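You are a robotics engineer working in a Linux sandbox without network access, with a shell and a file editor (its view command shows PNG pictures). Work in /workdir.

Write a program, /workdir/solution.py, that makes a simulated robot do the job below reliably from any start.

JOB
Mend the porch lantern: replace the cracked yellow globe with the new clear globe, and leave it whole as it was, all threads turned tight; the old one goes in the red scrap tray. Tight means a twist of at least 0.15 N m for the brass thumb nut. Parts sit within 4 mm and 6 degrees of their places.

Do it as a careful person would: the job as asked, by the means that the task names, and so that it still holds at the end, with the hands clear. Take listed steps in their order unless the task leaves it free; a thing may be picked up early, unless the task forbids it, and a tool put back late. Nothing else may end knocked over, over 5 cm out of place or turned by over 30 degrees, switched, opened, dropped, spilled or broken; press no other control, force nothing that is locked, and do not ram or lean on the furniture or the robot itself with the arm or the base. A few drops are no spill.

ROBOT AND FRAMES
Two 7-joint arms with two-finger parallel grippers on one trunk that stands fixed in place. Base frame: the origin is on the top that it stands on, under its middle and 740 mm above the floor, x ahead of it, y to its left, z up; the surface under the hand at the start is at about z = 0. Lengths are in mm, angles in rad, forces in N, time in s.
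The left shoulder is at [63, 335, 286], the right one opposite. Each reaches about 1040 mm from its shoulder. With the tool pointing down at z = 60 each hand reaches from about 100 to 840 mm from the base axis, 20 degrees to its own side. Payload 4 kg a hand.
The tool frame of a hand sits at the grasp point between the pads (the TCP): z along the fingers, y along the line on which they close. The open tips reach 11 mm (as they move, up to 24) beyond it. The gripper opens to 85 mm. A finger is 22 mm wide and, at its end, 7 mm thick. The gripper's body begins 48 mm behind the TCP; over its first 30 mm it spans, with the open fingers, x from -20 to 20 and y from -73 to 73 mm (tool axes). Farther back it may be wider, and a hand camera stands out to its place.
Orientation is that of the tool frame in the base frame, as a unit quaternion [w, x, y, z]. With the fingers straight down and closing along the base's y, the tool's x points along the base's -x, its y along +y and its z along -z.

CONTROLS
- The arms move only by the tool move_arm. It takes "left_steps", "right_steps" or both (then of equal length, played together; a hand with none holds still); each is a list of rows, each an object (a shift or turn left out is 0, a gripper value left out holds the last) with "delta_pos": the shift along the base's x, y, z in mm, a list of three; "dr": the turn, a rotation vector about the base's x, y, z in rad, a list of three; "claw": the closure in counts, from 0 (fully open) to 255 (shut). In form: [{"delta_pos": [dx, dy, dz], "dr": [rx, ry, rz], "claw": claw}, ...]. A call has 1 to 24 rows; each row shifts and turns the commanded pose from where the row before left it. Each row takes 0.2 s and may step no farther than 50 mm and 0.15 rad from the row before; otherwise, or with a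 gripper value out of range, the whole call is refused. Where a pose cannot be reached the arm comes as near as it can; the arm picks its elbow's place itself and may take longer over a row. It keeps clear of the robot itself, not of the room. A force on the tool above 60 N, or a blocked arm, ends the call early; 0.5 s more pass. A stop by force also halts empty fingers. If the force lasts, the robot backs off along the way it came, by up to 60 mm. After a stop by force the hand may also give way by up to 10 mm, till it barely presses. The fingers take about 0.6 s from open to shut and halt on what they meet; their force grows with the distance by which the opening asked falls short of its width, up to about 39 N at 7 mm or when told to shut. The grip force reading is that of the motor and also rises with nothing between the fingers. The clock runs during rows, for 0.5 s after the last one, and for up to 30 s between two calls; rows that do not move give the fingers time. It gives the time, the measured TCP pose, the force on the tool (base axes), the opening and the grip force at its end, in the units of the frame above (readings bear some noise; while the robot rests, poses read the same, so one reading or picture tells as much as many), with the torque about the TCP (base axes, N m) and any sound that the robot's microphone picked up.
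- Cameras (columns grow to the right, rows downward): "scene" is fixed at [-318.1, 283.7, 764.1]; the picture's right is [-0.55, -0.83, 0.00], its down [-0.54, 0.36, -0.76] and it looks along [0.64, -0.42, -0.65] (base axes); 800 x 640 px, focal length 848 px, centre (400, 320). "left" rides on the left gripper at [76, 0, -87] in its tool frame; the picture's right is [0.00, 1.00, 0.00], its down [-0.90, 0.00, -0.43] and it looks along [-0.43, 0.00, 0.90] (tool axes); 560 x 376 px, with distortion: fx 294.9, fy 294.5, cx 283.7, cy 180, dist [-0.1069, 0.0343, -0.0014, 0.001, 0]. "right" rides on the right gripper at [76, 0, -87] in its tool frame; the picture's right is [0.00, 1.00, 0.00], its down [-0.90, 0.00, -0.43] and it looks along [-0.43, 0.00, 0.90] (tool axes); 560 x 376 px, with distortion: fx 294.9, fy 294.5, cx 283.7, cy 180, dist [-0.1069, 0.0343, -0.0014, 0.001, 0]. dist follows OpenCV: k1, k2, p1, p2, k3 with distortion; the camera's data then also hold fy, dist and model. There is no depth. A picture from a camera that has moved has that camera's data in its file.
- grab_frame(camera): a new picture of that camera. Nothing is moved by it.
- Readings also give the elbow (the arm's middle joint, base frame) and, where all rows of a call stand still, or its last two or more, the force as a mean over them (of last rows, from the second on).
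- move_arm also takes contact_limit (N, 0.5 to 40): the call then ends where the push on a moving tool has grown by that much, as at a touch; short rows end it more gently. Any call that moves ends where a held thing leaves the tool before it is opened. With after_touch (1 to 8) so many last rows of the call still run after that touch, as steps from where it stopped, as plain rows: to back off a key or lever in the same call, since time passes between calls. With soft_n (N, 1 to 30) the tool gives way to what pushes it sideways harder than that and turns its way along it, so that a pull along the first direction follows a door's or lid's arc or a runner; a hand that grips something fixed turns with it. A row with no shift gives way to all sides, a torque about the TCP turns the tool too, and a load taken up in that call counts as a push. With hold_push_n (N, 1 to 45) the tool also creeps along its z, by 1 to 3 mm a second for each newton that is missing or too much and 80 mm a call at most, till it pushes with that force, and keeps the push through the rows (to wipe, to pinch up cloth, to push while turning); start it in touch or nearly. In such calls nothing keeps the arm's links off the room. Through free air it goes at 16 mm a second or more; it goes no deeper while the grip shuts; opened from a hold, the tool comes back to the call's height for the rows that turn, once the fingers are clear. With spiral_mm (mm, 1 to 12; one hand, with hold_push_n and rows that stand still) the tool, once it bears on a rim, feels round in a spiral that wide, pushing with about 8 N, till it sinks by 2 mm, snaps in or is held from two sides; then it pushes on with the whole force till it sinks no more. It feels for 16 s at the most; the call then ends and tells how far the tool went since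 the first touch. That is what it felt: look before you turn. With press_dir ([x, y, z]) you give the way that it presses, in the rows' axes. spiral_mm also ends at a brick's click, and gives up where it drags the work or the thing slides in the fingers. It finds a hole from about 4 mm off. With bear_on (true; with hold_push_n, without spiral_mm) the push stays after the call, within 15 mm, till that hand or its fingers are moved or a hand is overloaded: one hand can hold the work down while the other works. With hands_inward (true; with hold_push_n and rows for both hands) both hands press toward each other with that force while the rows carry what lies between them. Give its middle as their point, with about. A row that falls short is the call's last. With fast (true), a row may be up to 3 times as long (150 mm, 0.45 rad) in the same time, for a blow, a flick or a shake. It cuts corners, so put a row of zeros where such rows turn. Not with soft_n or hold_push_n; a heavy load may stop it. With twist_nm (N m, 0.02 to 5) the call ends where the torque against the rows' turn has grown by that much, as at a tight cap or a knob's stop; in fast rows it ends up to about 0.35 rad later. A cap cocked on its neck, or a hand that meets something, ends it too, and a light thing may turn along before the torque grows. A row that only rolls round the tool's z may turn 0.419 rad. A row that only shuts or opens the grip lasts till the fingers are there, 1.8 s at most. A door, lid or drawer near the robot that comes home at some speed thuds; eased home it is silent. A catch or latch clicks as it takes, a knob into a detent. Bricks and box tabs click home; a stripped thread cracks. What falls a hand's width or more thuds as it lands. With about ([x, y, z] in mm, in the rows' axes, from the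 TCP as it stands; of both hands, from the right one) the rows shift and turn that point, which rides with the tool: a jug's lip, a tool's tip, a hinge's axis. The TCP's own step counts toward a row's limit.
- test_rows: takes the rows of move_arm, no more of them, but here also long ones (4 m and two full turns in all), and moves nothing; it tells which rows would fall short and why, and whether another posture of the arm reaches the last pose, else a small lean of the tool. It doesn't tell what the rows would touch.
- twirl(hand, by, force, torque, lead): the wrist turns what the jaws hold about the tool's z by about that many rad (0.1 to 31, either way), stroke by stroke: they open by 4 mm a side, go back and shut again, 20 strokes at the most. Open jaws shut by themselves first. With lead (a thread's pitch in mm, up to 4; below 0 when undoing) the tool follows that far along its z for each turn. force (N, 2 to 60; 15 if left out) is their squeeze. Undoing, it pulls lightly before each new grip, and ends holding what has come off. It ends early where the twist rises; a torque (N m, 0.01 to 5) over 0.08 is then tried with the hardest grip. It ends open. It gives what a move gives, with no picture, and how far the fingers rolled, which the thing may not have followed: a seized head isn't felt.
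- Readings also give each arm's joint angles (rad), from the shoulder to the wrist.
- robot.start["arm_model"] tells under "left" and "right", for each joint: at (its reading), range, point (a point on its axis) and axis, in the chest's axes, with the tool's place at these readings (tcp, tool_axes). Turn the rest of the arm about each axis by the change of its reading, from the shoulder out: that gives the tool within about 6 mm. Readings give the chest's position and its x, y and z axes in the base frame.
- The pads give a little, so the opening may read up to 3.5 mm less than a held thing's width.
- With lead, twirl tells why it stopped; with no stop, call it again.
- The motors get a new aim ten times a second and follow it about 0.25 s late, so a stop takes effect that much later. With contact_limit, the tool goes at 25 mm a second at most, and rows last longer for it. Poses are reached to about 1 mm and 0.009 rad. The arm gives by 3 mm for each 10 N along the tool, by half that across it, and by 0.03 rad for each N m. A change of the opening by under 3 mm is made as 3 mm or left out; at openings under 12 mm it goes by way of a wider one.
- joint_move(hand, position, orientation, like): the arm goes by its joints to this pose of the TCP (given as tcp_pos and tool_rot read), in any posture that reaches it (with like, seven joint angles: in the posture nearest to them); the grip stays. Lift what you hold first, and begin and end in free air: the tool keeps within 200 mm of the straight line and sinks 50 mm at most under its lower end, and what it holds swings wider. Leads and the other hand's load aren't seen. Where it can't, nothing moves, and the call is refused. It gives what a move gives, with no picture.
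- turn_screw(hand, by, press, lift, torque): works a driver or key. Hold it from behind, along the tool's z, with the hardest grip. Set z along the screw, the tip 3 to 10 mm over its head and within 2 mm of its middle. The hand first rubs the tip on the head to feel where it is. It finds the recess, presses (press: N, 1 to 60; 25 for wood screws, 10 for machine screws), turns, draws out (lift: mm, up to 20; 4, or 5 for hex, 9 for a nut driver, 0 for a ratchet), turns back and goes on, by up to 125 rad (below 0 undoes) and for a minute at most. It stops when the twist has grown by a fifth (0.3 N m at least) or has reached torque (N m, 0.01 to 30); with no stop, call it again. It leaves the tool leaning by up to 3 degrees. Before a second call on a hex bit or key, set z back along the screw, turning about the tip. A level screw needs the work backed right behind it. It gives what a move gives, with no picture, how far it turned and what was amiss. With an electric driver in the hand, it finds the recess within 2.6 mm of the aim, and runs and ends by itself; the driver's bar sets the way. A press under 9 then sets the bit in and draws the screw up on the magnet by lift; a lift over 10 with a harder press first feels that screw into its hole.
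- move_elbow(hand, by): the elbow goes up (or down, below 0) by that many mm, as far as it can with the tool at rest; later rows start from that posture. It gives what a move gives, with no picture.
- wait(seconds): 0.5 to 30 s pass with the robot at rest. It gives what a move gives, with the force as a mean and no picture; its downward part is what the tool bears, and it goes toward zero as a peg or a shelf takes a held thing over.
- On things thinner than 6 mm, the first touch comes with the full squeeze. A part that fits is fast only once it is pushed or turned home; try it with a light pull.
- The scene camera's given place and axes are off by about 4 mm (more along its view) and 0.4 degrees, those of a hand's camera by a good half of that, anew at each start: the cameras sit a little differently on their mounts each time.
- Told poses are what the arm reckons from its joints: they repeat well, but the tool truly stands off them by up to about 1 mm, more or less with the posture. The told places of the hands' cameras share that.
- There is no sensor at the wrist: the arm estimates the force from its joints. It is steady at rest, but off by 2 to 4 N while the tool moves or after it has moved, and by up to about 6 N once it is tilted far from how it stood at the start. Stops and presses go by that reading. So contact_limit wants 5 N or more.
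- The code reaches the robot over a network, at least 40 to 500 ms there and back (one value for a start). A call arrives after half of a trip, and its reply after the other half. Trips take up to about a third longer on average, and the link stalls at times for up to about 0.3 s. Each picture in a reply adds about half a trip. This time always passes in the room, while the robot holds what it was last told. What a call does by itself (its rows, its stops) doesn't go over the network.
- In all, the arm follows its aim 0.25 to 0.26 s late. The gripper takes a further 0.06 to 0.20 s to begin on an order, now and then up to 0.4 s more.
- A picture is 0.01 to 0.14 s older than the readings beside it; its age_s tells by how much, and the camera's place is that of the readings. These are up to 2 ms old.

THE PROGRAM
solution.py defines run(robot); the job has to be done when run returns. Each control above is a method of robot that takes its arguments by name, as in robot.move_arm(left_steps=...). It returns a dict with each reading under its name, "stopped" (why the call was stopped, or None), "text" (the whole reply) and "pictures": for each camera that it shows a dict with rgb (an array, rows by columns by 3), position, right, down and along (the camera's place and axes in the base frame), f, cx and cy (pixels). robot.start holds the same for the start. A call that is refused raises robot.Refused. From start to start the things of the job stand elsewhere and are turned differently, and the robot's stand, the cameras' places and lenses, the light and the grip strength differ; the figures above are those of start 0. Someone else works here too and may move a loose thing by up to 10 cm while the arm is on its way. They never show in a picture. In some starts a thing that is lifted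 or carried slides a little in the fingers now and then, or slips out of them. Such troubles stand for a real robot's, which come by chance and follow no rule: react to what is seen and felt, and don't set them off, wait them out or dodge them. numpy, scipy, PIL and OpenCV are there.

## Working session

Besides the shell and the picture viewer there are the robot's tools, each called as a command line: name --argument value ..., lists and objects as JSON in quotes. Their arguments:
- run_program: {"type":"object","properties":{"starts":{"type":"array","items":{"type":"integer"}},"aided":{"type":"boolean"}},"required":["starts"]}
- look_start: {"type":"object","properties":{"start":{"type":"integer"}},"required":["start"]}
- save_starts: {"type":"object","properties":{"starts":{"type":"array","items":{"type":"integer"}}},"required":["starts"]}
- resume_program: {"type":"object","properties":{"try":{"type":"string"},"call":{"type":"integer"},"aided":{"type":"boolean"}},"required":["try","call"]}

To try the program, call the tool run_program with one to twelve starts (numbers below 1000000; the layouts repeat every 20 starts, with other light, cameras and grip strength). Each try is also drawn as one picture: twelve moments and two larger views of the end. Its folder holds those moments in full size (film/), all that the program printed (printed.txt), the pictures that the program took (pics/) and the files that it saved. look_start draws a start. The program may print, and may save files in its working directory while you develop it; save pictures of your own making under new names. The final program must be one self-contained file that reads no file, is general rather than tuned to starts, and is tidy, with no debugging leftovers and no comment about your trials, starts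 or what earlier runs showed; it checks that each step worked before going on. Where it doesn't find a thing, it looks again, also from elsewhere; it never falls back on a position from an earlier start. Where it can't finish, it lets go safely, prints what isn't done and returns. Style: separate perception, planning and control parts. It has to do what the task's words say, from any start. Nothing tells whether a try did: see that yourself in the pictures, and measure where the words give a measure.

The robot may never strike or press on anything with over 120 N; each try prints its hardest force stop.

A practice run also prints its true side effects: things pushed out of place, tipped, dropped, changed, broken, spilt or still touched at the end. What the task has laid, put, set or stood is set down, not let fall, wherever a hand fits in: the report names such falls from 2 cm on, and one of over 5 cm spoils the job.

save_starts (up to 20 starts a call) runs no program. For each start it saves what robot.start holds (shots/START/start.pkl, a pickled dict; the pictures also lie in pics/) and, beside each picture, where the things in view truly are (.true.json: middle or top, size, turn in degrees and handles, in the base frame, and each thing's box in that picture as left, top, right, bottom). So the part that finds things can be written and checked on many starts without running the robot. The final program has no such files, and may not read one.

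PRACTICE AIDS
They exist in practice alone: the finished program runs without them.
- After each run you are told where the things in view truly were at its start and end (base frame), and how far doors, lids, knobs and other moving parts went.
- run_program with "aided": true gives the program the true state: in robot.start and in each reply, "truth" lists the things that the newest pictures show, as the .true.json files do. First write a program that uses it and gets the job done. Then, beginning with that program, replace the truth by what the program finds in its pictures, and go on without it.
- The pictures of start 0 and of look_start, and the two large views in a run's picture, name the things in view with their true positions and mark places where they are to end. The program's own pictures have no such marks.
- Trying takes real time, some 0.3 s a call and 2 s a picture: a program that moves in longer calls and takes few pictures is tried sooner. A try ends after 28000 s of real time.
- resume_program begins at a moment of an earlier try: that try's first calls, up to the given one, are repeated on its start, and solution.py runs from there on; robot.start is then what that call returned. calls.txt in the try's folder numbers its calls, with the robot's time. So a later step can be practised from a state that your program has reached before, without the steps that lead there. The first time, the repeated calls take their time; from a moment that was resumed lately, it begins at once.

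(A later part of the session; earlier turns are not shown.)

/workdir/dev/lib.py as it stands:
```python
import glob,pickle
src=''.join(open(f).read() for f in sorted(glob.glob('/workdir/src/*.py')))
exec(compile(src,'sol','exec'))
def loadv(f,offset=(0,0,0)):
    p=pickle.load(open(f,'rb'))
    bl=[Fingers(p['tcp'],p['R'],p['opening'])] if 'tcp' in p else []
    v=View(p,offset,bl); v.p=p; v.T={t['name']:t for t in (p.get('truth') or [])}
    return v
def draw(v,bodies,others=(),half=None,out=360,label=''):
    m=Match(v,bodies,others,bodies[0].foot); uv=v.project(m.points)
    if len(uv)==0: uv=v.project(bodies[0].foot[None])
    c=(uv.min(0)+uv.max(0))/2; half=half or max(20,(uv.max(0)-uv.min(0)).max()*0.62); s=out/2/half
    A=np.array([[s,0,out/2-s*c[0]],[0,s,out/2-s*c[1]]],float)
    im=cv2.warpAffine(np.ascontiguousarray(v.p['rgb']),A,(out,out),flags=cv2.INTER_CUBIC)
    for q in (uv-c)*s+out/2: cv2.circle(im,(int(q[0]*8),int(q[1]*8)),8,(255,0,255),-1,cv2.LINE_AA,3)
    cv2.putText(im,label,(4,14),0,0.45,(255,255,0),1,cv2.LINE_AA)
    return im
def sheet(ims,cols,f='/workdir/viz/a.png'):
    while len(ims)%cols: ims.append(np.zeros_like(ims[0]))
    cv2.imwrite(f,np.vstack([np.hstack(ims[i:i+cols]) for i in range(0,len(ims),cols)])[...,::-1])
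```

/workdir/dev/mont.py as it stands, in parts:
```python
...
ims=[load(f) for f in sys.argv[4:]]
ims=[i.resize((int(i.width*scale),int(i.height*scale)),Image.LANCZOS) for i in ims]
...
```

run_program --starts '[160,161,162,163,164,165,166,167,168,169,170,171]' --aided false

```text
start 160: the program ran to its end; ended at 725 s after 342 calls; force stops 0; side effects: none; picture: runs/032_start160/film.png
truly, at the start (base frame, mm): lantern base middle [292.0, -40.0, 91.0], turned -109.0 degrees; clear globe middle [248.0, -177.0, 38.0], turned 119.0 degrees; lantern hood middle [293.0, -37.0, 161.0], turned -109.0 degrees; brass thumb nut middle [293.0, -38.0, 184.0], turned -109.0 degrees; cracked yellow globe middle [293.0, -38.0, 110.0], turned -109.0 degrees; scrap top [290.0, 155.0, 4.0], turned -90.0 degrees; lantern leaflet middle [545.0, -124.0, 133.0], turned -73.0 degrees; red scrap tray middle [290.0, 155.0, 15.0], turned -90.0 degrees
truly, at the end (base frame, mm): lantern base middle [292.0, -40.0, 91.0], turned -108.0 degrees; clear globe middle [292.0, -36.0, 110.0], turned -144.0 degrees; lantern hood middle [292.0, -37.0, 160.0], turned -53.0 degrees; brass thumb nut middle [292.0, -37.0, 184.0], turned 19.0 degrees; cracked yellow globe middle [289.0, 152.0, 42.0], turned -82.0 degrees; scrap top [290.0, 155.0, 4.0], turned -90.0 degrees
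Trying again: the fingers did not close on the clear globe.
Trying again: the right hand was stopped (stopped in row 3 (right hand): the held thing left the tool; the commanded pose is now the measured one).
The lantern is mended.

start 161: the program ran to its end; ended at 660 s after 305 calls; force stops 0; side effects: none; picture: runs/032_start161/film.png
truly, at the start (base frame, mm): lantern base middle [189.0, -52.0, 91.0], turned -74.0 degrees; clear globe middle [312.0, 24.0, 38.0], turned 178.0 degrees; lantern hood middle [188.0, -49.0, 161.0], turned -74.0 degrees; brass thumb nut middle [188.0, -49.0, 184.0], turned -74.0 degrees; scrap top [290.0, 155.0, 4.0], turned -90.0 degrees; lantern leaflet middle [564.0, 45.0, 133.0], turned -96.0 degrees; red scrap tray middle [290.0, 155.0, 15.0], turned -90.0 degrees
truly, at the end (base frame, mm): lantern base middle [189.0, -53.0, 91.0], turned -74.0 degrees; clear globe middle [189.0, -50.0, 110.0], turned 177.0 degrees; lantern hood middle [189.0, -50.0, 160.0], turned -74.0 degrees; brass thumb nut middle [188.0, -50.0, 184.0], turned -169.0 degrees; cracked yellow globe middle [290.0, 156.0, 42.0], turned -26.0 degrees; scrap top [290.0, 155.0, 4.0], turned -90.0 degrees
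The lantern is mended.

start 162: the program ran to its end; ended at 672 s after 292 calls; force stops 0; side effects: none; picture: runs/032_start162/film.png
truly, at the start (base frame, mm): lantern base middle [259.0, -42.0, 91.0], turned -116.0 degrees; clear globe middle [193.0, -197.0, 38.0], turned 62.0 degrees; lantern hood middle [260.0, -39.0, 161.0], turned -116.0 degrees; brass thumb nut middle [260.0, -39.0, 184.0], turned -116.0 degrees; cracked yellow globe middle [260.0, -39.0, 110.0], turned -116.0 degrees; scrap top [290.0, 155.0, 4.0], turned -90.0 degrees; lantern leaflet middle [592.0, 4.0, 133.0], turned -88.0 degrees; red scrap tray middle [290.0, 155.0, 15.0], turned -90.0 degrees
truly, at the end (base frame, mm): lantern base middle [258.0, -42.0, 91.0], turned -117.0 degrees; clear globe middle [260.0, -40.0, 110.0], turned 60.0 degrees; lantern hood middle [260.0, -40.0, 160.0], turned -84.0 degrees; brass thumb nut middle [260.0, -40.0, 184.0], turned -165.0 degrees; cracked yellow globe middle [291.0, 155.0, 42.0], turned -15.0 degrees; scrap top [290.0, 155.0, 4.0], turned -90.0 degrees
The lantern is mended.

start 163: the program ran to its end; ended at 645 s after 299 calls; force stops 0; side effects: none; picture: runs/032_start163/film.png
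truly, at the start (base frame, mm): lantern base middle [261.0, -42.0, 91.0], turned 94.0 degrees; clear globe middle [128.0, 125.0, 38.0], turned 21.0 degrees; lantern hood middle [261.0, -45.0, 161.0], turned 94.0 degrees; brass thumb nut middle [261.0, -45.0, 184.0], turned 94.0 degrees; scrap top [68.0, -140.0, 4.0], turned 97.0 degrees
truly, at the end (base frame, mm): lantern base middle [263.0, -44.0, 91.0], turned 92.0 degrees; clear globe middle [263.0, -47.0, 110.0], turned -9.0 degrees; lantern hood middle [264.0, -47.0, 160.0], turned 145.0 degrees; brass thumb nut middle [263.0, -47.0, 184.0], turned 16.0 degrees; cracked yellow globe middle [68.0, -137.0, 42.0], turned 82.0 degrees; scrap top [68.0, -140.0, 4.0], turned 97.0 degrees
The lantern is mended.

start 164: the program ran to its end; ended at 600 s after 239 calls; force stops 0; side effects: none; picture: runs/032_start164/film.png
truly, at the start (base frame, mm): lantern base middle [289.0, -114.0, 91.0], turned -124.0 degrees; clear globe middle [32.0, -92.0, 38.0], turned 1.0 degrees; lantern hood middle [291.0, -111.0, 161.0], turned -124.0 degrees; brass thumb nut middle [291.0, -111.0, 184.0], turned -124.0 degrees; cracked yellow globe middle [291.0, -111.0, 110.0], turned -124.0 degrees; scrap top [240.0, 105.0, 4.0], turned -90.0 degrees; lantern leaflet middle [563.0, -28.0, 133.0], turned -91.0 degrees
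truly, at the end (base frame, mm): lantern base middle [290.0, -114.0, 91.0], turned -123.0 degrees; clear globe middle [32.0, -92.0, 38.0], turned 1.0 degrees; lantern reflector middle [395.0, 230.0, 10.0], turned -93.0 degrees; lantern hood middle [332.0, -431.0, 13.0], turned 174.0 degrees; brass thumb nut middle [44.0, -250.0, 11.0], turned 106.0 degrees; cracked yellow globe middle [386.0, 139.0, 38.0], turned -157.0 degrees; scrap top [240.0, 105.0, 4.0], turned -90.0 degrees
Trying again: the right hand was stopped (stopped (right hand): the held thing left the tool; the commanded pose is now the measured one).
Trying again: the hood is not seen where it was put.
Trying again: the right hand was stopped (stopped (right hand): the held thing left the tool; the commanded pose is now the measured one).
Trying again: the scrap tray is nowhere to be seen.
Trying again: the scrap tray is nowhere to be seen.
Trying again: the scrap tray is nowhere to be seen.
Stopped: the cracked globe could not be brought to its place. Not done: put the cracked globe in the scrap tray; put on the clear globe; put the reflector back; put the hood back; screw the thumb nut tight.

start 165: the program ran to its end; ended at 577 s after 245 calls; force stops 0; side effects: none; picture: runs/032_start165/film.png
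truly, at the start (base frame, mm): lantern base middle [318.0, -113.0, 91.0], turned -79.0 degrees; clear globe middle [147.0, -64.0, 38.0], turned 69.0 degrees; lantern hood middle [317.0, -110.0, 161.0], turned -79.0 degrees; brass thumb nut middle [317.0, -110.0, 184.0], turned -79.0 degrees; scrap top [290.0, 155.0, 4.0], turned -90.0 degrees; lantern leaflet middle [574.0, -19.0, 133.0], turned -95.0 degrees; red scrap tray middle [290.0, 155.0, 15.0], turned -90.0 degrees
truly, at the end (base frame, mm): lantern base middle [318.0, -112.0, 91.0], turned -79.0 degrees; clear globe middle [48.0, -200.0, 28.0], turned 79.0 degrees; lantern reflector middle [357.0, -430.0, 10.0], turned -138.0 degrees; lantern hood middle [357.0, -290.0, 13.0], turned -112.0 degrees; brass thumb nut middle [118.0, 151.0, 11.0], turned -128.0 degrees; cracked yellow globe middle [290.0, 155.0, 42.0], turned 147.0 degrees; scrap top [290.0, 155.0, 4.0], turned -90.0 degrees
Trying again: the right hand was stopped (stopped in row 4 (right hand): the held thing left the tool; the commanded pose is now the measured one).
Trying again: no hand gets at the clear globe.
Trying again: the clear globe is nowhere to be seen.
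Trying again: the lantern is nowhere to be seen.
Trying again: the lantern is nowhere to be seen.
Stopped: the clear globe could not be brought to its place. Not done: put on the clear globe; put the reflector back; put the hood back; screw the thumb nut tight.

start 166: the program ran to its end; ended at 751 s after 304 calls; force stops 0; side effects: none; picture: runs/032_start166/film.png
truly, at the start (base frame, mm): lantern base middle [331.0, 40.0, 91.0], turned -114.0 degrees; clear globe middle [254.0, -126.0, 38.0], turned -82.0 degrees; lantern hood middle [332.0, 43.0, 161.0], turned -114.0 degrees; brass thumb nut middle [332.0, 43.0, 184.0], turned -114.0 degrees; cracked yellow globe middle [332.0, 43.0, 110.0], turned -114.0 degrees; scrap top [290.0, 255.0, 4.0], turned -90.0 degrees; red scrap tray middle [290.0, 255.0, 15.0], turned -90.0 degrees; lantern leaflet middle [575.0, 54.0, 133.0], turned -91.0 degrees
truly, at the end (base frame, mm): lantern base middle [332.0, 38.0, 91.0], turned -113.0 degrees; clear globe middle [333.0, 41.0, 110.0], turned 41.0 degrees; lantern hood middle [333.0, 40.0, 160.0], turned -57.0 degrees; brass thumb nut middle [333.0, 41.0, 184.0], turned 108.0 degrees; cracked yellow globe middle [289.0, 253.0, 42.0], turned 175.0 degrees; scrap top [290.0, 255.0, 4.0], turned -90.0 degrees
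The lantern is mended.

start 167: the program ran to its end; ended at 710 s after 294 calls; force stops 0; side effects: none; picture: runs/032_start167/film.png
truly, at the start (base frame, mm): lantern base middle [341.0, -177.0, 91.0], turned -102.0 degrees; clear globe middle [215.0, -245.0, 38.0], turned 61.0 degrees; lantern hood middle [342.0, -174.0, 161.0], turned -102.0 degrees; brass thumb nut middle [342.0, -174.0, 184.0], turned -102.0 degrees; cracked yellow globe middle [342.0, -174.0, 110.0], turned -102.0 degrees; scrap top [290.0, 55.0, 4.0], turned -90.0 degrees; lantern leaflet middle [563.0, -107.0, 133.0], turned -93.0 degrees; red scrap tray middle [290.0, 55.0, 15.0], turned -90.0 degrees
truly, at the end (base frame, mm): lantern base middle [342.0, -180.0, 91.0], turned -101.0 degrees; clear globe middle [342.0, -177.0, 110.0], turned -39.0 degrees; lantern hood middle [342.0, -176.0, 160.0], turned 13.0 degrees; brass thumb nut middle [342.0, -177.0, 184.0], turned 122.0 degrees; cracked yellow globe middle [289.0, 55.0, 42.0], turned -113.0 degrees
The lantern is mended.

start 168: the program ran to its end; ended at 952 s after 419 calls; force stops 0; side effects: none; picture: runs/032_start168/film.png
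truly, at the start (base frame, mm): lantern base middle [372.0, -41.0, 91.0], turned -122.0 degrees; clear globe middle [181.0, -29.0, 38.0], turned -53.0 degrees; lantern hood middle [374.0, -39.0, 161.0], turned -122.0 degrees; brass thumb nut middle [374.0, -39.0, 184.0], turned -122.0 degrees; cracked yellow globe middle [374.0, -39.0, 110.0], turned -122.0 degrees; scrap top [290.0, 155.0, 4.0], turned -90.0 degrees; red scrap tray middle [290.0, 155.0, 15.0], turned -90.0 degrees
truly, at the end (base frame, mm): lantern base middle [373.0, -42.0, 91.0], turned -121.0 degrees; clear globe middle [374.0, -39.0, 110.0], turned 79.0 degrees; lantern hood middle [375.0, -40.0, 160.0], turned -37.0 degrees; brass thumb nut middle [374.0, -40.0, 184.0], turned 142.0 degrees; cracked yellow globe middle [289.0, 151.0, 42.0], turned 131.0 degrees; scrap top [290.0, 155.0, 4.0], turned -90.0 degrees
Trying again: the right hand was stopped (stopped in row 3 (right hand): the held thing left the tool; the commanded pose is now the measured one).
Trying again: the right hand was stopped (stopped (right hand): the held thing left the tool; the commanded pose is now the measured one).
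Trying again: the fingers did not close on the brass thumb nut.
The lantern is mended.

start 169: the program ran to its end; ended at 579 s after 297 calls; force stops 0; side effects: none; picture: runs/032_start169/film.png
truly, at the start (base frame, mm): lantern base middle [174.0, -66.0, 91.0], turned -98.0 degrees; clear globe middle [136.0, -197.0, 38.0], turned -179.0 degrees; lantern hood middle [175.0, -63.0, 161.0], turned -98.0 degrees; brass thumb nut middle [175.0, -63.0, 184.0], turned -98.0 degrees; cracked yellow globe middle [175.0, -63.0, 110.0], turned -98.0 degrees; scrap top [240.0, 105.0, 4.0], turned -90.0 degrees; lantern leaflet middle [491.0, -60.0, 133.0], turned -83.0 degrees
truly, at the end (base frame, mm): lantern base middle [173.0, -66.0, 91.0], turned -98.0 degrees; clear globe middle [173.0, -64.0, 110.0], turned 146.0 degrees; lantern hood middle [174.0, -63.0, 160.0], turned -126.0 degrees; brass thumb nut middle [174.0, -63.0, 184.0], turned -158.0 degrees; cracked yellow globe middle [240.0, 105.0, 42.0], turned 39.0 degrees; scrap top [240.0, 105.0, 4.0], turned -90.0 degrees
The lantern is mended.

start 170: the program ran to its end; ended at 728 s after 298 calls; force stops 0; side effects: none; picture: runs/032_start170/film.png
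truly, at the start (base frame, mm): lantern base middle [270.0, -26.0, 91.0], turned -69.0 degrees; clear globe middle [136.0, -93.0, 38.0], turned -130.0 degrees; lantern hood middle [268.0, -23.0, 161.0], turned -69.0 degrees; brass thumb nut middle [268.0, -23.0, 184.0], turned -69.0 degrees; cracked yellow globe middle [268.0, -23.0, 110.0], turned -69.0 degrees; scrap top [290.0, 155.0, 4.0], turned -90.0 degrees; red scrap tray middle [290.0, 155.0, 15.0], turned -90.0 degrees; lantern leaflet middle [568.0, -16.0, 133.0], turned -83.0 degrees
truly, at the end (base frame, mm): lantern base middle [271.0, -27.0, 91.0], turned -69.0 degrees; clear globe middle [271.0, -23.0, 110.0], turned -110.0 degrees; lantern hood middle [270.0, -23.0, 160.0], turned -82.0 degrees; brass thumb nut middle [270.0, -24.0, 184.0], turned 177.0 degrees; cracked yellow globe middle [290.0, 155.0, 42.0], turned -77.0 degrees; scrap top [290.0, 155.0, 4.0], turned -90.0 degrees
Trying again: the fingers did not close on the hood.
The lantern is mended.

start 171: the program ran to its end; ended at 669 s after 298 calls; force stops 0; side effects: none; picture: runs/032_start171/film.png
truly, at the start (base frame, mm): lantern base middle [227.0, -73.0, 91.0], turned -82.0 degrees; clear globe middle [141.0, -193.0, 38.0], turned 9.0 degrees; lantern hood middle [227.0, -70.0, 161.0], turned -82.0 degrees; brass thumb nut middle [227.0, -70.0, 184.0], turned -82.0 degrees; scrap top [240.0, 155.0, 4.0], turned -90.0 degrees; lantern leaflet middle [550.0, -20.0, 133.0], turned -107.0 degrees
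truly, at the end (base frame, mm): 
Trying again: the left hand was stopped (stopped (left hand): the held thing left the tool; the commanded pose is now the measured one).
Trying again: the hood is nowhere to be seen.
Trying again: the hood is nowhere to be seen.
Trying again: the hood is nowhere to be seen.
Stopped: the hood could not be brought to its place. Not done: put the hood back; screw the thumb nut tight.
```

```bash
cd /workdir; for s in 164 165 171; do echo == $s; ls runs/032_start$s; ls runs/032_start$s/pics | wc -l; done; cut -c1-220 runs/032_start164/calls.txt | sed -n 60,240p
```

```text
== 164
calls.txt
film
film.png
pics
printed.txt
solution.py
180
== 165
calls.txt
film
film.png
pics
printed.txt
solution.py
154
== 171
calls.txt
film
film.png
pics
printed.txt
solution.py
186
60 190.9 s grab_frame
61 191.1 s grab_frame
62 191.3 s grab_frame
63 225.3 s joint_move
64 225.5 s grab_frame
65 225.9 s test_rows
66 227.1 s move_arm
67 227.2 s grab_frame
68 228.2 s move_arm
69 230.1 s move_arm
70 231.8 s move_arm
71 233.4 s move_arm
72 235.2 s test_rows
73 236.4 s move_arm
74 239.9 s joint_move
75 240.0 s test_rows
76 240.2 s grab_frame
77 242.5 s move_arm
78 244.5 s move_arm
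79 245.5 s move_arm
80 246.5 s move_arm
81 247.5 s move_arm
82 247.6 s grab_frame
83 248.6 s move_arm
84 250.0 s move_arm
85 250.1 s test_rows
86 251.7 s move_arm
87 254.9 s joint_move
88 255.9 s move_arm
89 256.0 s grab_frame
90 256.4 s test_rows
91 257.4 s move_arm
92 261.4 s joint_move
93 261.5 s grab_frame
94 261.7 s grab_frame
95 261.9 s grab_frame
96 266.9 s joint_move
97 267.0 s grab_frame
98 272.4 s joint_move
99 272.5 s grab_frame
100 276.7 s joint_move
101 276.8 s grab_frame
102 277.3 s test_rows
103 278.5 s move_arm
104 278.6 s grab_frame
105 279.8 s move_arm
106 282.0 s move_arm
107 283.8 s move_arm
108 285.4 s move_arm
109 286.6 s test_rows
110 287.8 s move_arm
111 291.8 s joint_move
112 291.9 s test_rows
113 292.0 s grab_frame
114 294.1 s move_arm
115 296.2 s move_arm
116 297.3 s move_arm
117 298.5 s move_arm
118 299.5 s move_arm
119 299.6 s grab_frame
120 300.0 s test_rows
121 301.9 s move_arm
122 305.7 s joint_move
123 305.8 s grab_frame
124 306.4 s test_rows
125 307.6 s move_arm
126 307.7 s grab_frame
127 308.8 s move_arm
128 312.3 s move_arm
129 313.5 s move_arm
130 316.3 s move_arm
131 316.5 s test_rows
132 317.5 s move_arm
133 320.2 s joint_move
134 320.3 s grab_frame
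135 326.6 s joint_move
136 326.7 s grab_frame
137 326.9 s grab_frame
138 327.1 s grab_frame
139 334.0 s joint_move
140 334.1 s grab_frame
141 339.7 s joint_move
142 339.8 s grab_frame
143 340.0 s grab_frame
144 340.2 s grab_frame
145 347.3 s joint_move
146 347.4 s grab_frame
147 352.9 s joint_move
148 353.0 s grab_frame
149 353.2 s grab_frame
150 353.4 s grab_frame
151 358.7 s joint_move
152 358.8 s grab_frame
153 364.3 s joint_move
154 364.4 s grab_frame
155 370.0 s joint_move
156 370.1 s grab_frame
157 375.6 s joint_move
158 375.7 s grab_frame
159 382.2 s joint_move
160 382.4 s grab_frame
161 387.9 s joint_move
162 388.0 s grab_frame
163 394.2 s joint_move
164 398.5 s joint_move
165 399.8 s move_arm
166 404.4 s joint_move
167 408.7 s joint_move
168 408.8 s grab_frame
169 409.0 s grab_frame
170 409.2 s grab_frame
171 420.5 s joint_move
172 420.6 s grab_frame
173 426.0 s joint_move
174 426.2 s grab_frame
175 432.1 s joint_move
176 437.1 s joint_move
177 437.2 s grab_frame
178 442.7 s joint_move
179 442.8 s grab_frame
180 447.6 s joint_move
181 449.5 s joint_move
182 449.6 s grab_frame
183 455.1 s joint_move
184 455.2 s grab_frame
185 462.7 s joint_move
186 467.8 s joint_move
187 467.9 s grab_frame
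188 473.3 s joint_move
189 473.4 s grab_frame
190 475.2 s move_arm
191 477.1 s joint_move
192 477.3 s grab_frame
193 477.4 s grab_frame
194 477.6 s grab_frame
195 482.7 s joint_move
196 482.8 s grab_frame
197 488.3 s joint_move
198 488.4 s grab_frame
199 493.6 s joint_move
200 498.7 s joint_move
201 498.8 s grab_frame
202 504.2 s joint_move
203 504.3 s grab_frame
204 509.1 s joint_move
205 511.0 s joint_move
206 511.1 s grab_frame
207 516.6 s joint_move
208 516.7 s grab_frame
209 523.8 s joint_move
210 528.9 s joint_move
211 529.0 s grab_frame
212 534.5 s joint_move
213 534.6 s grab_frame
214 536.5 s move_arm
215 538.4 s joint_move
216 538.5 s grab_frame
217 538.7 s grab_frame
218 538.9 s grab_frame
219 544.0 s joint_move
220 544.1 s grab_frame
221 549.6 s joint_move
222 549.7 s grab_frame
223 555.5 s joint_move
224 560.6 s joint_move
225 560.7 s grab_frame
226 566.2 s joint_move
227 566.3 s grab_frame
228 571.0 s joint_move
229 573.0 s joint_move
230 573.1 s grab_frame
231 578.6 s joint_move
232 578.7 s grab_frame
233 585.4 s joint_move
234 590.5 s joint_move
235 590.6 s grab_frame
236 596.1 s joint_move
237 596.2 s grab_frame
238 598.0 s move_arm
239 599.9 s joint_move
```

View /workdir/runs/032_start164/film.png

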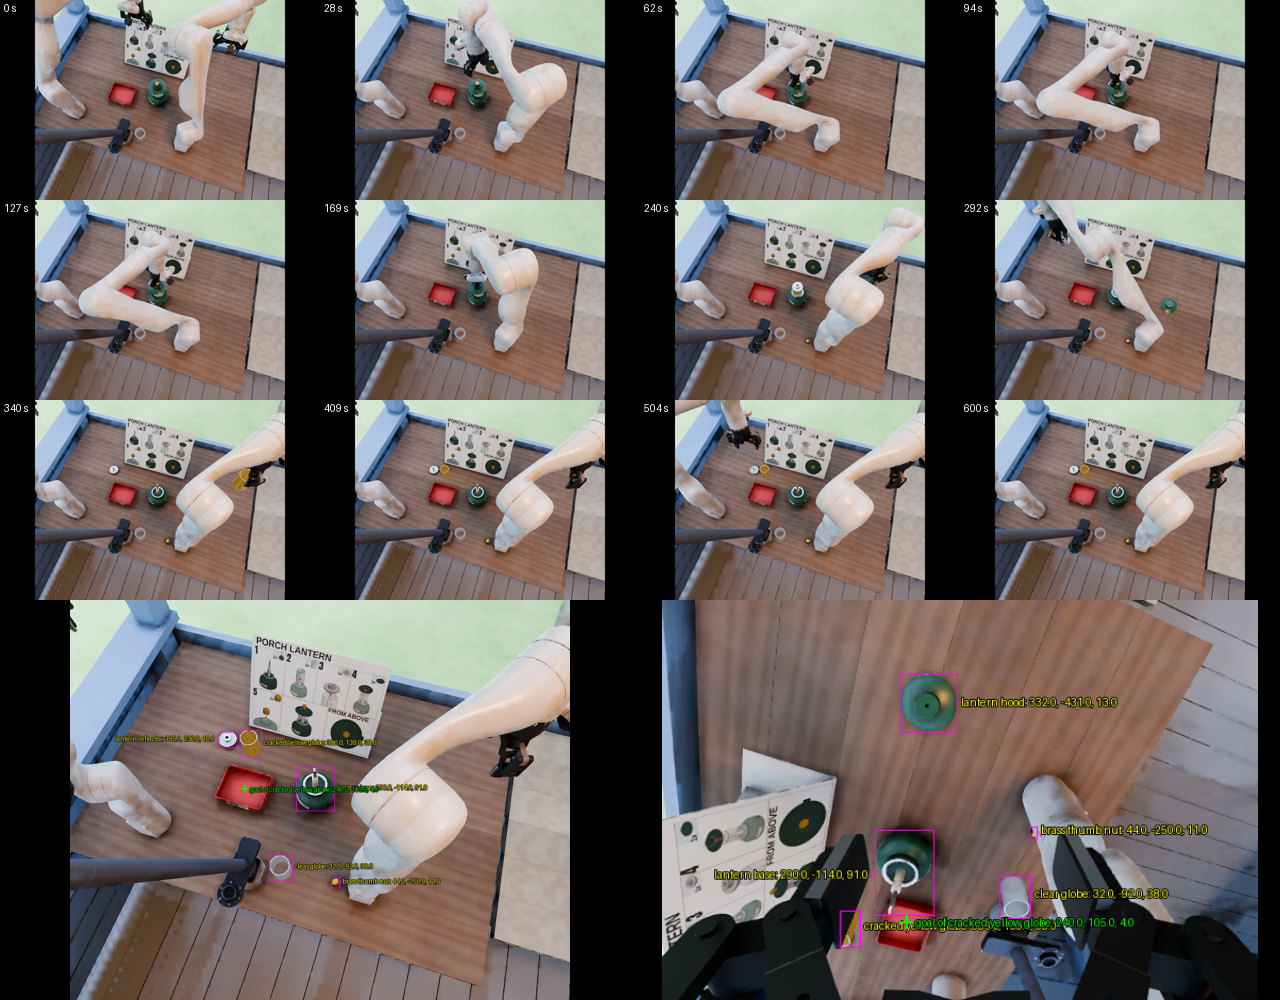

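View /workdir/runs/032_start165/film.png

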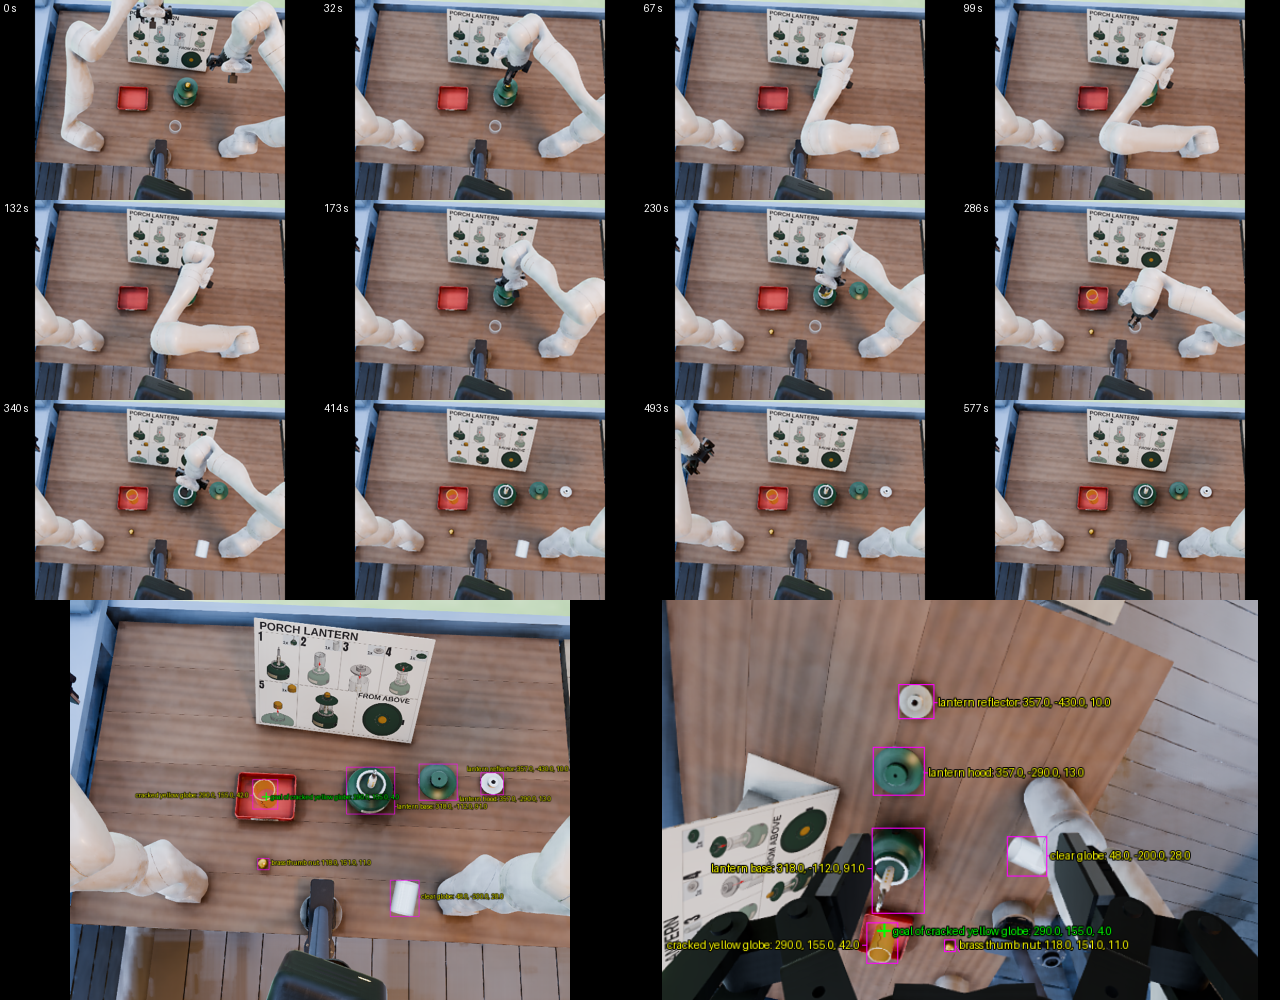

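View /workdir/runs/032_start171/film.png

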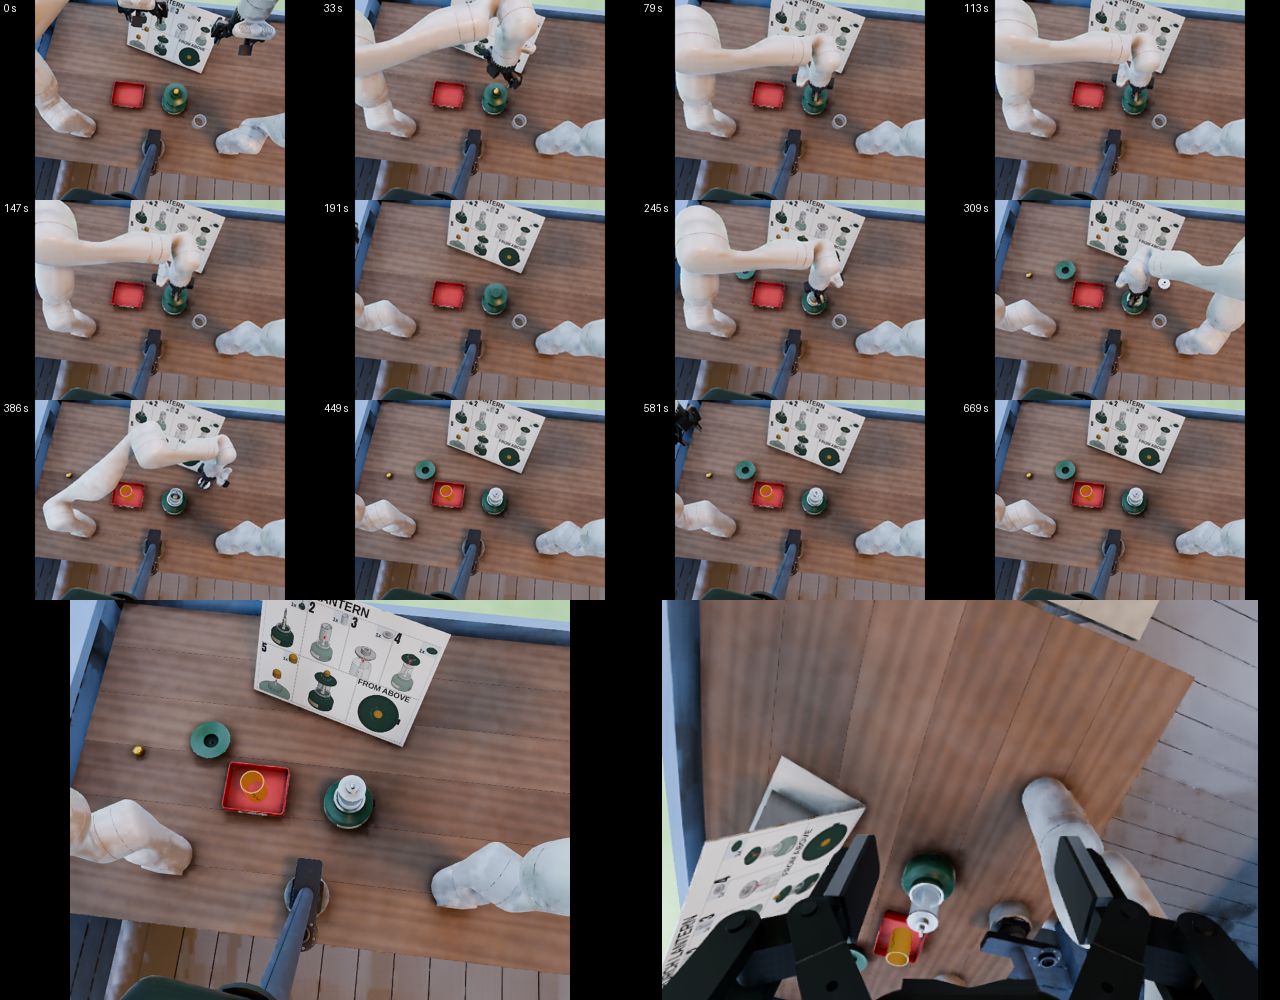

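```bash
cd /workdir; ls runs/032_start164/pics | grep png | tr '\n' ' '; echo; ls runs/032_start165/pics | grep png | tr '\n' ' '; echo; ls dev; cat dev/lib2.py; cat dev/log.py; cat dev/ed.py; cat runs/032_start164/pics/000_scene.json | head -c 900
```

```text
000_left.png 000_right.png 000_scene.png 005_scene.png 006_left.png 007_right.png 010_right.png 013_right.png 014_right.png 017_right.png 020_right.png 023_right.png 030_right.png 036_right.png 042_right.png 048_right.png 054_right.png 060_right.png 066_right.png 072_right.png 081_scene.png 082_left.png 083_right.png 086_right.png 089_right.png 099_right.png 105_right.png 113_right.png 117_scene.png 118_left.png 119_right.png 121_right.png 123_right.png 126_right.png 129_right.png 139_right.png 145_right.png 149_right.png 153_right.png 161_right.png 164_scene.png 165_left.png 166_right.png 168_right.png 170_scene.png 171_left.png 172_right.png 174_right.png 176_scene.png 177_left.png 178_right.png 180_right.png 182_right.png 184_right.png 187_right.png 189_right.png 191_right.png 198_scene.png 199_left.png 200_right.png 202_right.png 204_right.png 208_left.png 210_left.png 213_right.png 216_right.png 219_left.png 221_left.png 224_scene.png 225_left.png 226_right.png 228_right.png 230_right.png 233_left.png 236_left.png 239_right.png 241_right.png 244_left.png 247_left.png 250_scene.png 251_left.png 252_right.png 254_right.png 256_right.png 259_left.png 261_left.png 265_right.png 267_right.png 270_left.png 272_left.png 
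000_left.png 000_right.png 000_scene.png 005_scene.png 006_left.png 007_right.png 010_right.png 013_right.png 014_right.png 017_right.png 020_right.png 023_right.png 031_right.png 037_right.png 043_right.png 049_right.png 055_right.png 061_right.png 067_right.png 073_right.png 079_right.png 086_right.png 091_right.png 095_right.png 105_right.png 112_right.png 116_right.png 119_right.png 129_right.png 136_right.png 140_right.png 144_right.png 154_right.png 157_right.png 158_right.png 164_right.png 169_right.png 172_right.png 185_scene.png 186_left.png 187_right.png 192_right.png 196_right.png 200_right.png 205_scene.png 206_left.png 207_right.png 209_right.png 211_right.png 215_left.png 217_left.png 220_right.png 223_right.png 226_left.png 228_left.png 232_scene.png 233_left.png 234_right.png 236_right.png 238_right.png 242_left.png 244_left.png 247_right.png 250_right.png 253_left.png 255_left.png 259_scene.png 260_left.png 261_right.png 263_right.png 265_right.png 269_left.png 271_left.png 274_right.png 276_right.png 280_left.png 282_left.png 
chk.py
ctx.sh
drops.py
ds.pkl
ds.py
e1.py
e2.py
e3.py
e4.py
e5.py
e6.py
ed.py
lib.py
lib2.py
log.py
mont.py
pp.py
prof.py
pv.py
refl.pkl
seg.sh
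sl.sh
t1.py
t10.py
t11.py
t12.py
t13.py
t14.py
t15.py
t16.py
t17.py
t17b.py
t18.py
t19.py
t2.py
t20.py
t21.py
t22.py
t23.py
t24.py
t25.py
t26.py
t27.py
t28.py
t29.py
t3.py
t30.py
t31.py
t32.py
t33.py
t34.py
t35.py
t36.py
t37.py
t38.py
t39.py
t4.py
t40.py
t41.py
t42.py
t43.py
t5.py
t6.py
t7.py
t8.py
t9.py
x1.py
x10.py
x11.py
x12.py
x2.py
x3.py
x4.py
x5.py
x6.py
x7.py
x8.py
x9.py
xl.py
xlib.py
xr.py
exec(open('/workdir/dev/lib.py').read())
import json
from PIL import Image
def load(f):
    if f.endswith('pkl'): return pickle.load(open(f,'rb'))
    p=json.load(open(f)); p['rgb']=np.array(Image.open(f[:-4]+'png').convert('RGB')); return p
def lp(d,n): return load(glob.glob('/workdir/runs/%s/pics/%03d_*.json'%(d,n))[0])
import pickle as _pk, time as _tm, traceback as _tb
_t0=_tm.time(); TR={}; _n=[0,0]; _f=open('log.txt','w')
def LOG(*a): print(*a,file=_f,flush=True)
_SH={'lantern base':'base','lantern reflector':'refl','brass thumb nut':'nut','lantern hood':'hood','clear globe':'new','cracked yellow globe':'old','red scrap tray':'tray'}
_last={}
def tr():
    out=[]
    for n,t in TR.items():
        if 'centre' in t and 'leaflet' not in n:
            s='%s%s/%d/%d'%(_SH.get(n,n),str([int(v) for v in t['centre']]).replace(' ',''),t['yaw'],t['tilt'])
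            if _last.get(n)!=s: out.append(s); _last[n]=s
    return ' '.join(out)
def _v(x,n=1): return str(np.round(np.asarray(x,float),n).tolist()).replace(' ','')
_call=Link.call
def _logged(self,control,**a):
    _n[1]+=1
    try: r=_call(self,control,**a)
    except Trouble as e: LOG('#%d'%_n[1],e,{k:_v(v,2) for k,v in a.items() if k in('position','like')}); raise
    for t in r.get('truth') or []: TR[t['name']]=t
    if control=='grab_frame':
        c=a['camera']; p=dict(r['pictures'][c]); p['truth']=r.get('truth'); s=self.readings
        if c!='scene':
            p.update(tcp=np.array(s[c+'_tcp_pos']),R=Rotation.from_quat(np.roll(s[c+'_tool_rot'],-1)).as_matrix(),opening=s[c+'_opening'])
            p['offset']=[x.camera_offset for x in _J[0].arms if x.hand==c][0]
        _pk.dump(p,open('p%03d.pkl'%_n[1],'wb')); LOG('#%d P%s'%(_n[1],c[0]),tr())
    elif control=='test_rows':
        if 'would fall short' in r['text']: LOG('#%d test'%_n[1],r['text'][:200])
    else:
        h=a.get('hand') or ('left' if 'left_steps' in a else 'right')
        R=Rotation.from_quat(np.roll(r[h+'_tool_rot'],-1)).as_matrix()
        ex=[l[:230] for l in r['text'].split('\n') if l and not l.startswith(('time_s','left_','right_','chest')) and 'joints allow' not in l]
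        ex=[l.replace('the force on the tool changed by as much as was asked','TOUCH').replace('the torque grew by the amount asked','TWIST').split('; the commanded')[0].replace('stopped in row ','r').replace(' (left hand):','').replace(' (right hand):','') for l in ex]
        o=' '.join('%s=%s'%(k[:2],v) for k,v in a.items() if k not in('left_steps','right_steps','hand','position','orientation','like','press_dir'))
        t=math.degrees(math.hypot(*R[:2,2]))
        LOG('#%d %.0fs %s%s'%(_n[1],r['time_s'],h[0],control[0]),_v(r[h+'_tcp_pos']),'h%.2f'%math.atan2(R[1,0],R[0,0])+(' t%.0f'%t if t>1 else ''),'F'+_v(r[h+'_force'],0).replace('.0',''),'T%.2f'%r[h+'_torque'][2],'o%.1f/%d'%(r[h+'_opening'],round(r[h+'_finger_force'])),'q%.1f,%.1f e%d'%(r[h+'_joint angles'][2],r[h+'_joint angles'][6],r[h+'_elbow'][2]),o,'; '.join(ex))
    return r
Link.call=_logged
_J=[]
def _wrap(cls,name,show):
    f=getattr(cls,name)
    def g(self,*a,**k):
        r=f(self,*a,**k); show(self,r,*a); return r
    setattr(cls,name,g)
_wrap(Job,'__init__',lambda s,r,*a:_J.append(s))
_wrap(Job,'calibrate',lambda s,r:LOG('  CAL',_v(s.world.body(BASE).foot),_v(s.arm.camera_offset)))
_wrap(Job,'bring',lambda s,r,p,g:LOG('== DONE',p.name,g and g.name,'real %d'%(_tm.time()-_t0)))
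_wrap(Hold,'__init__',lambda s,r,*a:LOG('  HOLD',_v(s.part.foot),'lean %.2f'%s.lean))
_wrap(Hold,'follow',lambda s,r,*a:LOG('  FOLLOW',r,_v(s.part.foot),'tilt %.0f'%math.degrees(math.asin(s.part.axis[0])),_fits[-2:]))
_fits=[]
_fit=fit
def fit(*a,**k):
    r=_fit(*a,**k); _fits.append(round(r[1],2)); return r
_sight=sight; _depth=[0]
def sight(view,bodies,reach,others=(),fallen=False):
    r=_sight(view,bodies,reach,others,fallen); b=r[0][0]
    if not _depth[0]: LOG('  see',b.shape.name,_v(b.middle if b.quarters else b.foot),'%.2f'%r[1],'Q%d y%.2f'%(b.quarters,math.atan2(b.axis[1],b.axis[0])) if b.quarters else '')
    return r
_search=search
def search(views,bodies,reach,others=(),fallen=False):
    _depth[0]+=1; r=_search(views,bodies,reach,others,fallen); _depth[0]-=1
    LOG('  search',bodies[0].shape.name,[(_v(b[0].middle[:2],0),b[0].quarters,round(s,2)) for b,s in r[:3]]); return r
_wrap(World,"discover_on_rod",lambda s,r,v,p:LOG("  ONROD",p.name,p in s.mounted,round(s.rise,1),_fits[-1]))
_wrap(Job,'go_over',lambda s,r,st:LOG('  STANCE',_v(r.tcp),'h%.2f l%.2f c%.1f'%(r.heading,r.lean,r.cost)))
_print=print
def print(*a,**k):
    _print(*a,**k)
    if 'file' not in k: LOG('!!',*a)
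def sub(f,a,b):
    f='/workdir/src/'+f; s=open(f).read(); assert s.count(a)==1,(f,s.count(a),a); open(f,'w').write(s.replace(a,b))
def cut(f,a,b,new):
    f='/workdir/src/'+f; s=open(f).read(); i=s.index(a); j=s.index(b,i); open(f,'w').write(s[:i]+new+s[j:])
{"position": [-146.9, -261.3, 1084.6], "right": [0.2904, -0.9569, 0.0], "down": [-0.8869, -0.2691, -0.3756], "along": [0.3594, 0.1091, -0.9268], "f": 594.6, "cx": 400.0, "cy": 320.0, "age_s": 0.074}
```

```bash
cd /workdir; cut -c1-120 runs/032_start165/calls.txt | sed -n 105,200p | tr '\n' ';'; echo; cut -c1-120 runs/032_start171/calls.txt | sed -n 50,130p | tr '\n' ';'; nproc; free -g
```

```text
105 236.2 s grab_frame;106 238.5 s move_arm;107 240.5 s move_arm;108 241.5 s move_arm;109 242.7 s move_arm;110 243.7 s move_arm;111 243.8 s grab_frame;112 244.2 s test_rows;113 246.1 s move_arm;114 248.4 s joint_move;115 248.5 s grab_frame;116 251.0 s joint_move;117 251.1 s test_rows;118 252.4 s move_arm;119 252.5 s grab_frame;120 253.6 s move_arm;121 257.0 s move_arm;122 258.2 s move_arm;123 261.0 s move_arm;124 261.2 s test_rows;125 262.1 s move_arm;126 270.9 s joint_move;127 270.9 s grab_frame;128 271.5 s test_rows;129 272.9 s move_arm;130 273.1 s grab_frame;131 273.5 s grab_frame;132 274.7 s move_arm;133 277.4 s move_arm;134 278.6 s move_arm;135 279.8 s move_arm;136 280.8 s move_arm;137 280.9 s grab_frame;138 281.9 s test_rows;139 283.4 s move_arm;140 286.4 s joint_move;141 286.5 s grab_frame;142 286.9 s test_rows;143 288.7 s move_arm;144 288.8 s grab_frame;145 289.8 s move_arm;146 291.9 s move_arm;147 293.2 s move_arm;148 294.5 s move_arm;149 294.6 s test_rows;150 295.9 s move_arm;151 297.1 s move_arm;152 298.3 s move_arm;153 298.4 s test_rows;154 299.4 s move_arm;155 304.8 s joint_move;156 304.9 s grab_frame;157 305.1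 s grab_frame;158 305.2 s grab_frame;159 319.0 s move_arm;160 322.9 s joint_move;161 324.0 s move_arm;162 324.1 s grab_frame;163 324.6 s test_rows;164 325.8 s move_arm;165 334.5 s joint_move;166 334.6 s grab_frame;167 338.4 s joint_move;168 338.5 s test_rows;169 339.8 s move_arm;170 339.9 s grab_frame;171 340.5 s test_rows;172 341.7 s move_arm;173 350.2 s joint_move;174 350.3 s grab_frame;175 350.5 s grab_frame;176 350.6 s grab_frame;177 356.6 s joint_move;178 356.7 s grab_frame;179 362.2 s joint_move;180 362.3 s grab_frame;181 369.5 s joint_move;182 374.6 s joint_move;183 374.7 s grab_frame;184 380.1 s joint_move;185 380.2 s grab_frame;186 384.9 s joint_move;187 386.9 s joint_move;188 387.0 s grab_frame;189 392.4 s joint_move;190 392.5 s grab_frame;191 398.9 s joint_move;192 404.0 s joint_move;193 404.1 s grab_frame;194 409.6 s joint_move;195 409.7 s grab_frame;196 411.8 s move_arm;197 413.7 s joint_move;198 413.8 s grab_frame;199 414.0 s grab_frame;200 414.2 s grab_frame;
50 171.6 s move_arm;51 180.2 s move_arm;52 181.8 s move_arm;53 181.9 s grab_frame;54 183.3 s move_arm;55 184.5 s test_rows;56 186.0 s move_arm;57 190.7 s joint_move;58 190.9 s test_rows;59 191.1 s grab_frame;60 193.5 s move_arm;61 195.5 s move_arm;62 196.9 s move_arm;63 198.2 s move_arm;64 199.3 s move_arm;65 199.5 s grab_frame;66 200.1 s test_rows;67 202.0 s move_arm;68 210.8 s joint_move;69 211.1 s grab_frame;70 211.7 s test_rows;71 213.0 s move_arm;72 213.2 s grab_frame;73 214.4 s move_arm;74 216.3 s move_arm;75 218.2 s move_arm;76 220.0 s move_arm;77 221.6 s test_rows;78 222.9 s move_arm;79 227.2 s joint_move;80 228.7 s move_arm;81 231.6 s joint_move;82 231.8 s grab_frame;83 232.2 s grab_frame;84 232.5 s grab_frame;85 239.4 s joint_move;86 239.6 s grab_frame;87 240.1 s test_rows;88 241.5 s move_arm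;89 241.7 s grab_frame;90 242.8 s move_arm;91 245.2 s move_arm;92 247.0 s move_arm;93 248.7 s move_arm;94 249.9 s test_rows;95 251.2 s move_arm;96 255.0 s joint_move;97 255.3 s test_rows;98 255.5 s grab_frame;99 258.0 s move_arm;100 260.2 s move_arm;101 261.3 s move_arm;102 262.6 s move_arm;103 263.8 s move_arm;104 264.0 s grab_frame;105 264.5 s test_rows;106 266.6 s move_arm;107 272.4 s joint_move;108 277.0 s joint_move;109 277.2 s grab_frame;110 277.7 s test_rows;111 279.0 s move_arm;112 279.3 s grab_frame;113 279.7 s grab_frame;114 289.9 s joint_move;115 290.1 s grab_frame;116 290.7 s test_rows;117 292.1 s move_arm;118 301.4 s joint_move;119 301.6 s grab_frame;120 302.2 s test_rows;121 303.5 s move_arm;122 303.8 s grab_frame;123 304.9 s move_arm;124 308.5 s move_arm;125 310.3 s move_arm;126 313.2 s move_arm;127 313.4 s test_rows;128 314.6 s move_arm;129 317.1 s joint_move;130 317.4 s grab_frame;2
               total        used        free      shared  buff/cache   available
Mem:               3           0           3           0           0           3
Swap:              0           0           0
```

```bash
cd /workdir; cat dev/lib.py; cat dev/mont.py; cat > dev/m2.py <<'E'
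import sys,glob
from PIL import Image,ImageDraw
out=sys.argv[1]; items=sys.argv[2:]; ims=[]
for it in items:
    d,n=it.split(':'); f=glob.glob('/workdir/runs/%s/pics/%03d_*.png'%(d,int(n)))[0]
    im=Image.open(f).convert('RGB'); im.thumbnail((480,323)); c=Image.new('RGB',(480,323)); c.paste(im); ImageDraw.Draw(c).text((4,4),it,fill=(255,255,0)); ims.append(c)
W=3; M=Image.new('RGB',(480*W,323*((len(ims)+W-1)//W)))
for i,im in enumerate(ims): M.paste(im,(480*(i%W),323*(i//W)))
M.save('/workdir/viz/'+out+'.png')
E
A=032_start164; python3 dev/m2.py a $A:5 $A:161 $A:164 $A:168 $A:174 $A:176; A=032_start165; python3 dev/m2.py b $A:169 $A:172 $A:185 $A:192 $A:196 $A:200
```

```text
import glob,pickle
src=''.join(open(f).read() for f in sorted(glob.glob('/workdir/src/*.py')))
exec(compile(src,'sol','exec'))
def loadv(f,offset=(0,0,0)):
    p=pickle.load(open(f,'rb'))
    bl=[Fingers(p['tcp'],p['R'],p['opening'])] if 'tcp' in p else []
    v=View(p,offset,bl); v.p=p; v.T={t['name']:t for t in (p.get('truth') or [])}
    return v
def draw(v,bodies,others=(),half=None,out=360,label=''):
    m=Match(v,bodies,others,bodies[0].foot); uv=v.project(m.points)
    if len(uv)==0: uv=v.project(bodies[0].foot[None])
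    c=(uv.min(0)+uv.max(0))/2; half=half or max(20,(uv.max(0)-uv.min(0)).max()*0.62); s=out/2/half
    A=np.array([[s,0,out/2-s*c[0]],[0,s,out/2-s*c[1]]],float)
    im=cv2.warpAffine(np.ascontiguousarray(v.p['rgb']),A,(out,out),flags=cv2.INTER_CUBIC)
    for q in (uv-c)*s+out/2: cv2.circle(im,(int(q[0]*8),int(q[1]*8)),8,(255,0,255),-1,cv2.LINE_AA,3)
    cv2.putText(im,label,(4,14),0,0.45,(255,255,0),1,cv2.LINE_AA)
    return im
def sheet(ims,cols,f='/workdir/viz/a.png'):
    while len(ims)%cols: ims.append(np.zeros_like(ims[0]))
    cv2.imwrite(f,np.vstack([np.hstack(ims[i:i+cols]) for i in range(0,len(ims),cols)])[...,::-1])
import sys
from PIL import Image
import pickle
def load(f):
    if f.endswith('.pkl'): return Image.fromarray(pickle.load(open(f,'rb'))['rgb'])
    return Image.open(f).convert('RGB')
out,cols,scale=sys.argv[1],int(sys.argv[2]),float(sys.argv[3])
ims=[load(f) for f in sys.argv[4:]]
ims=[i.resize((int(i.width*scale),int(i.height*scale)),Image.LANCZOS) for i in ims]
w=max(i.width for i in ims);h=max(i.height for i in ims)
rows=(len(ims)+cols-1)//cols
W=Image.new('RGB',(w*cols,h*rows))
for k,i in enumerate(ims): W.paste(i,((k%cols)*w,(k//cols)*h))
W.save(out)
```

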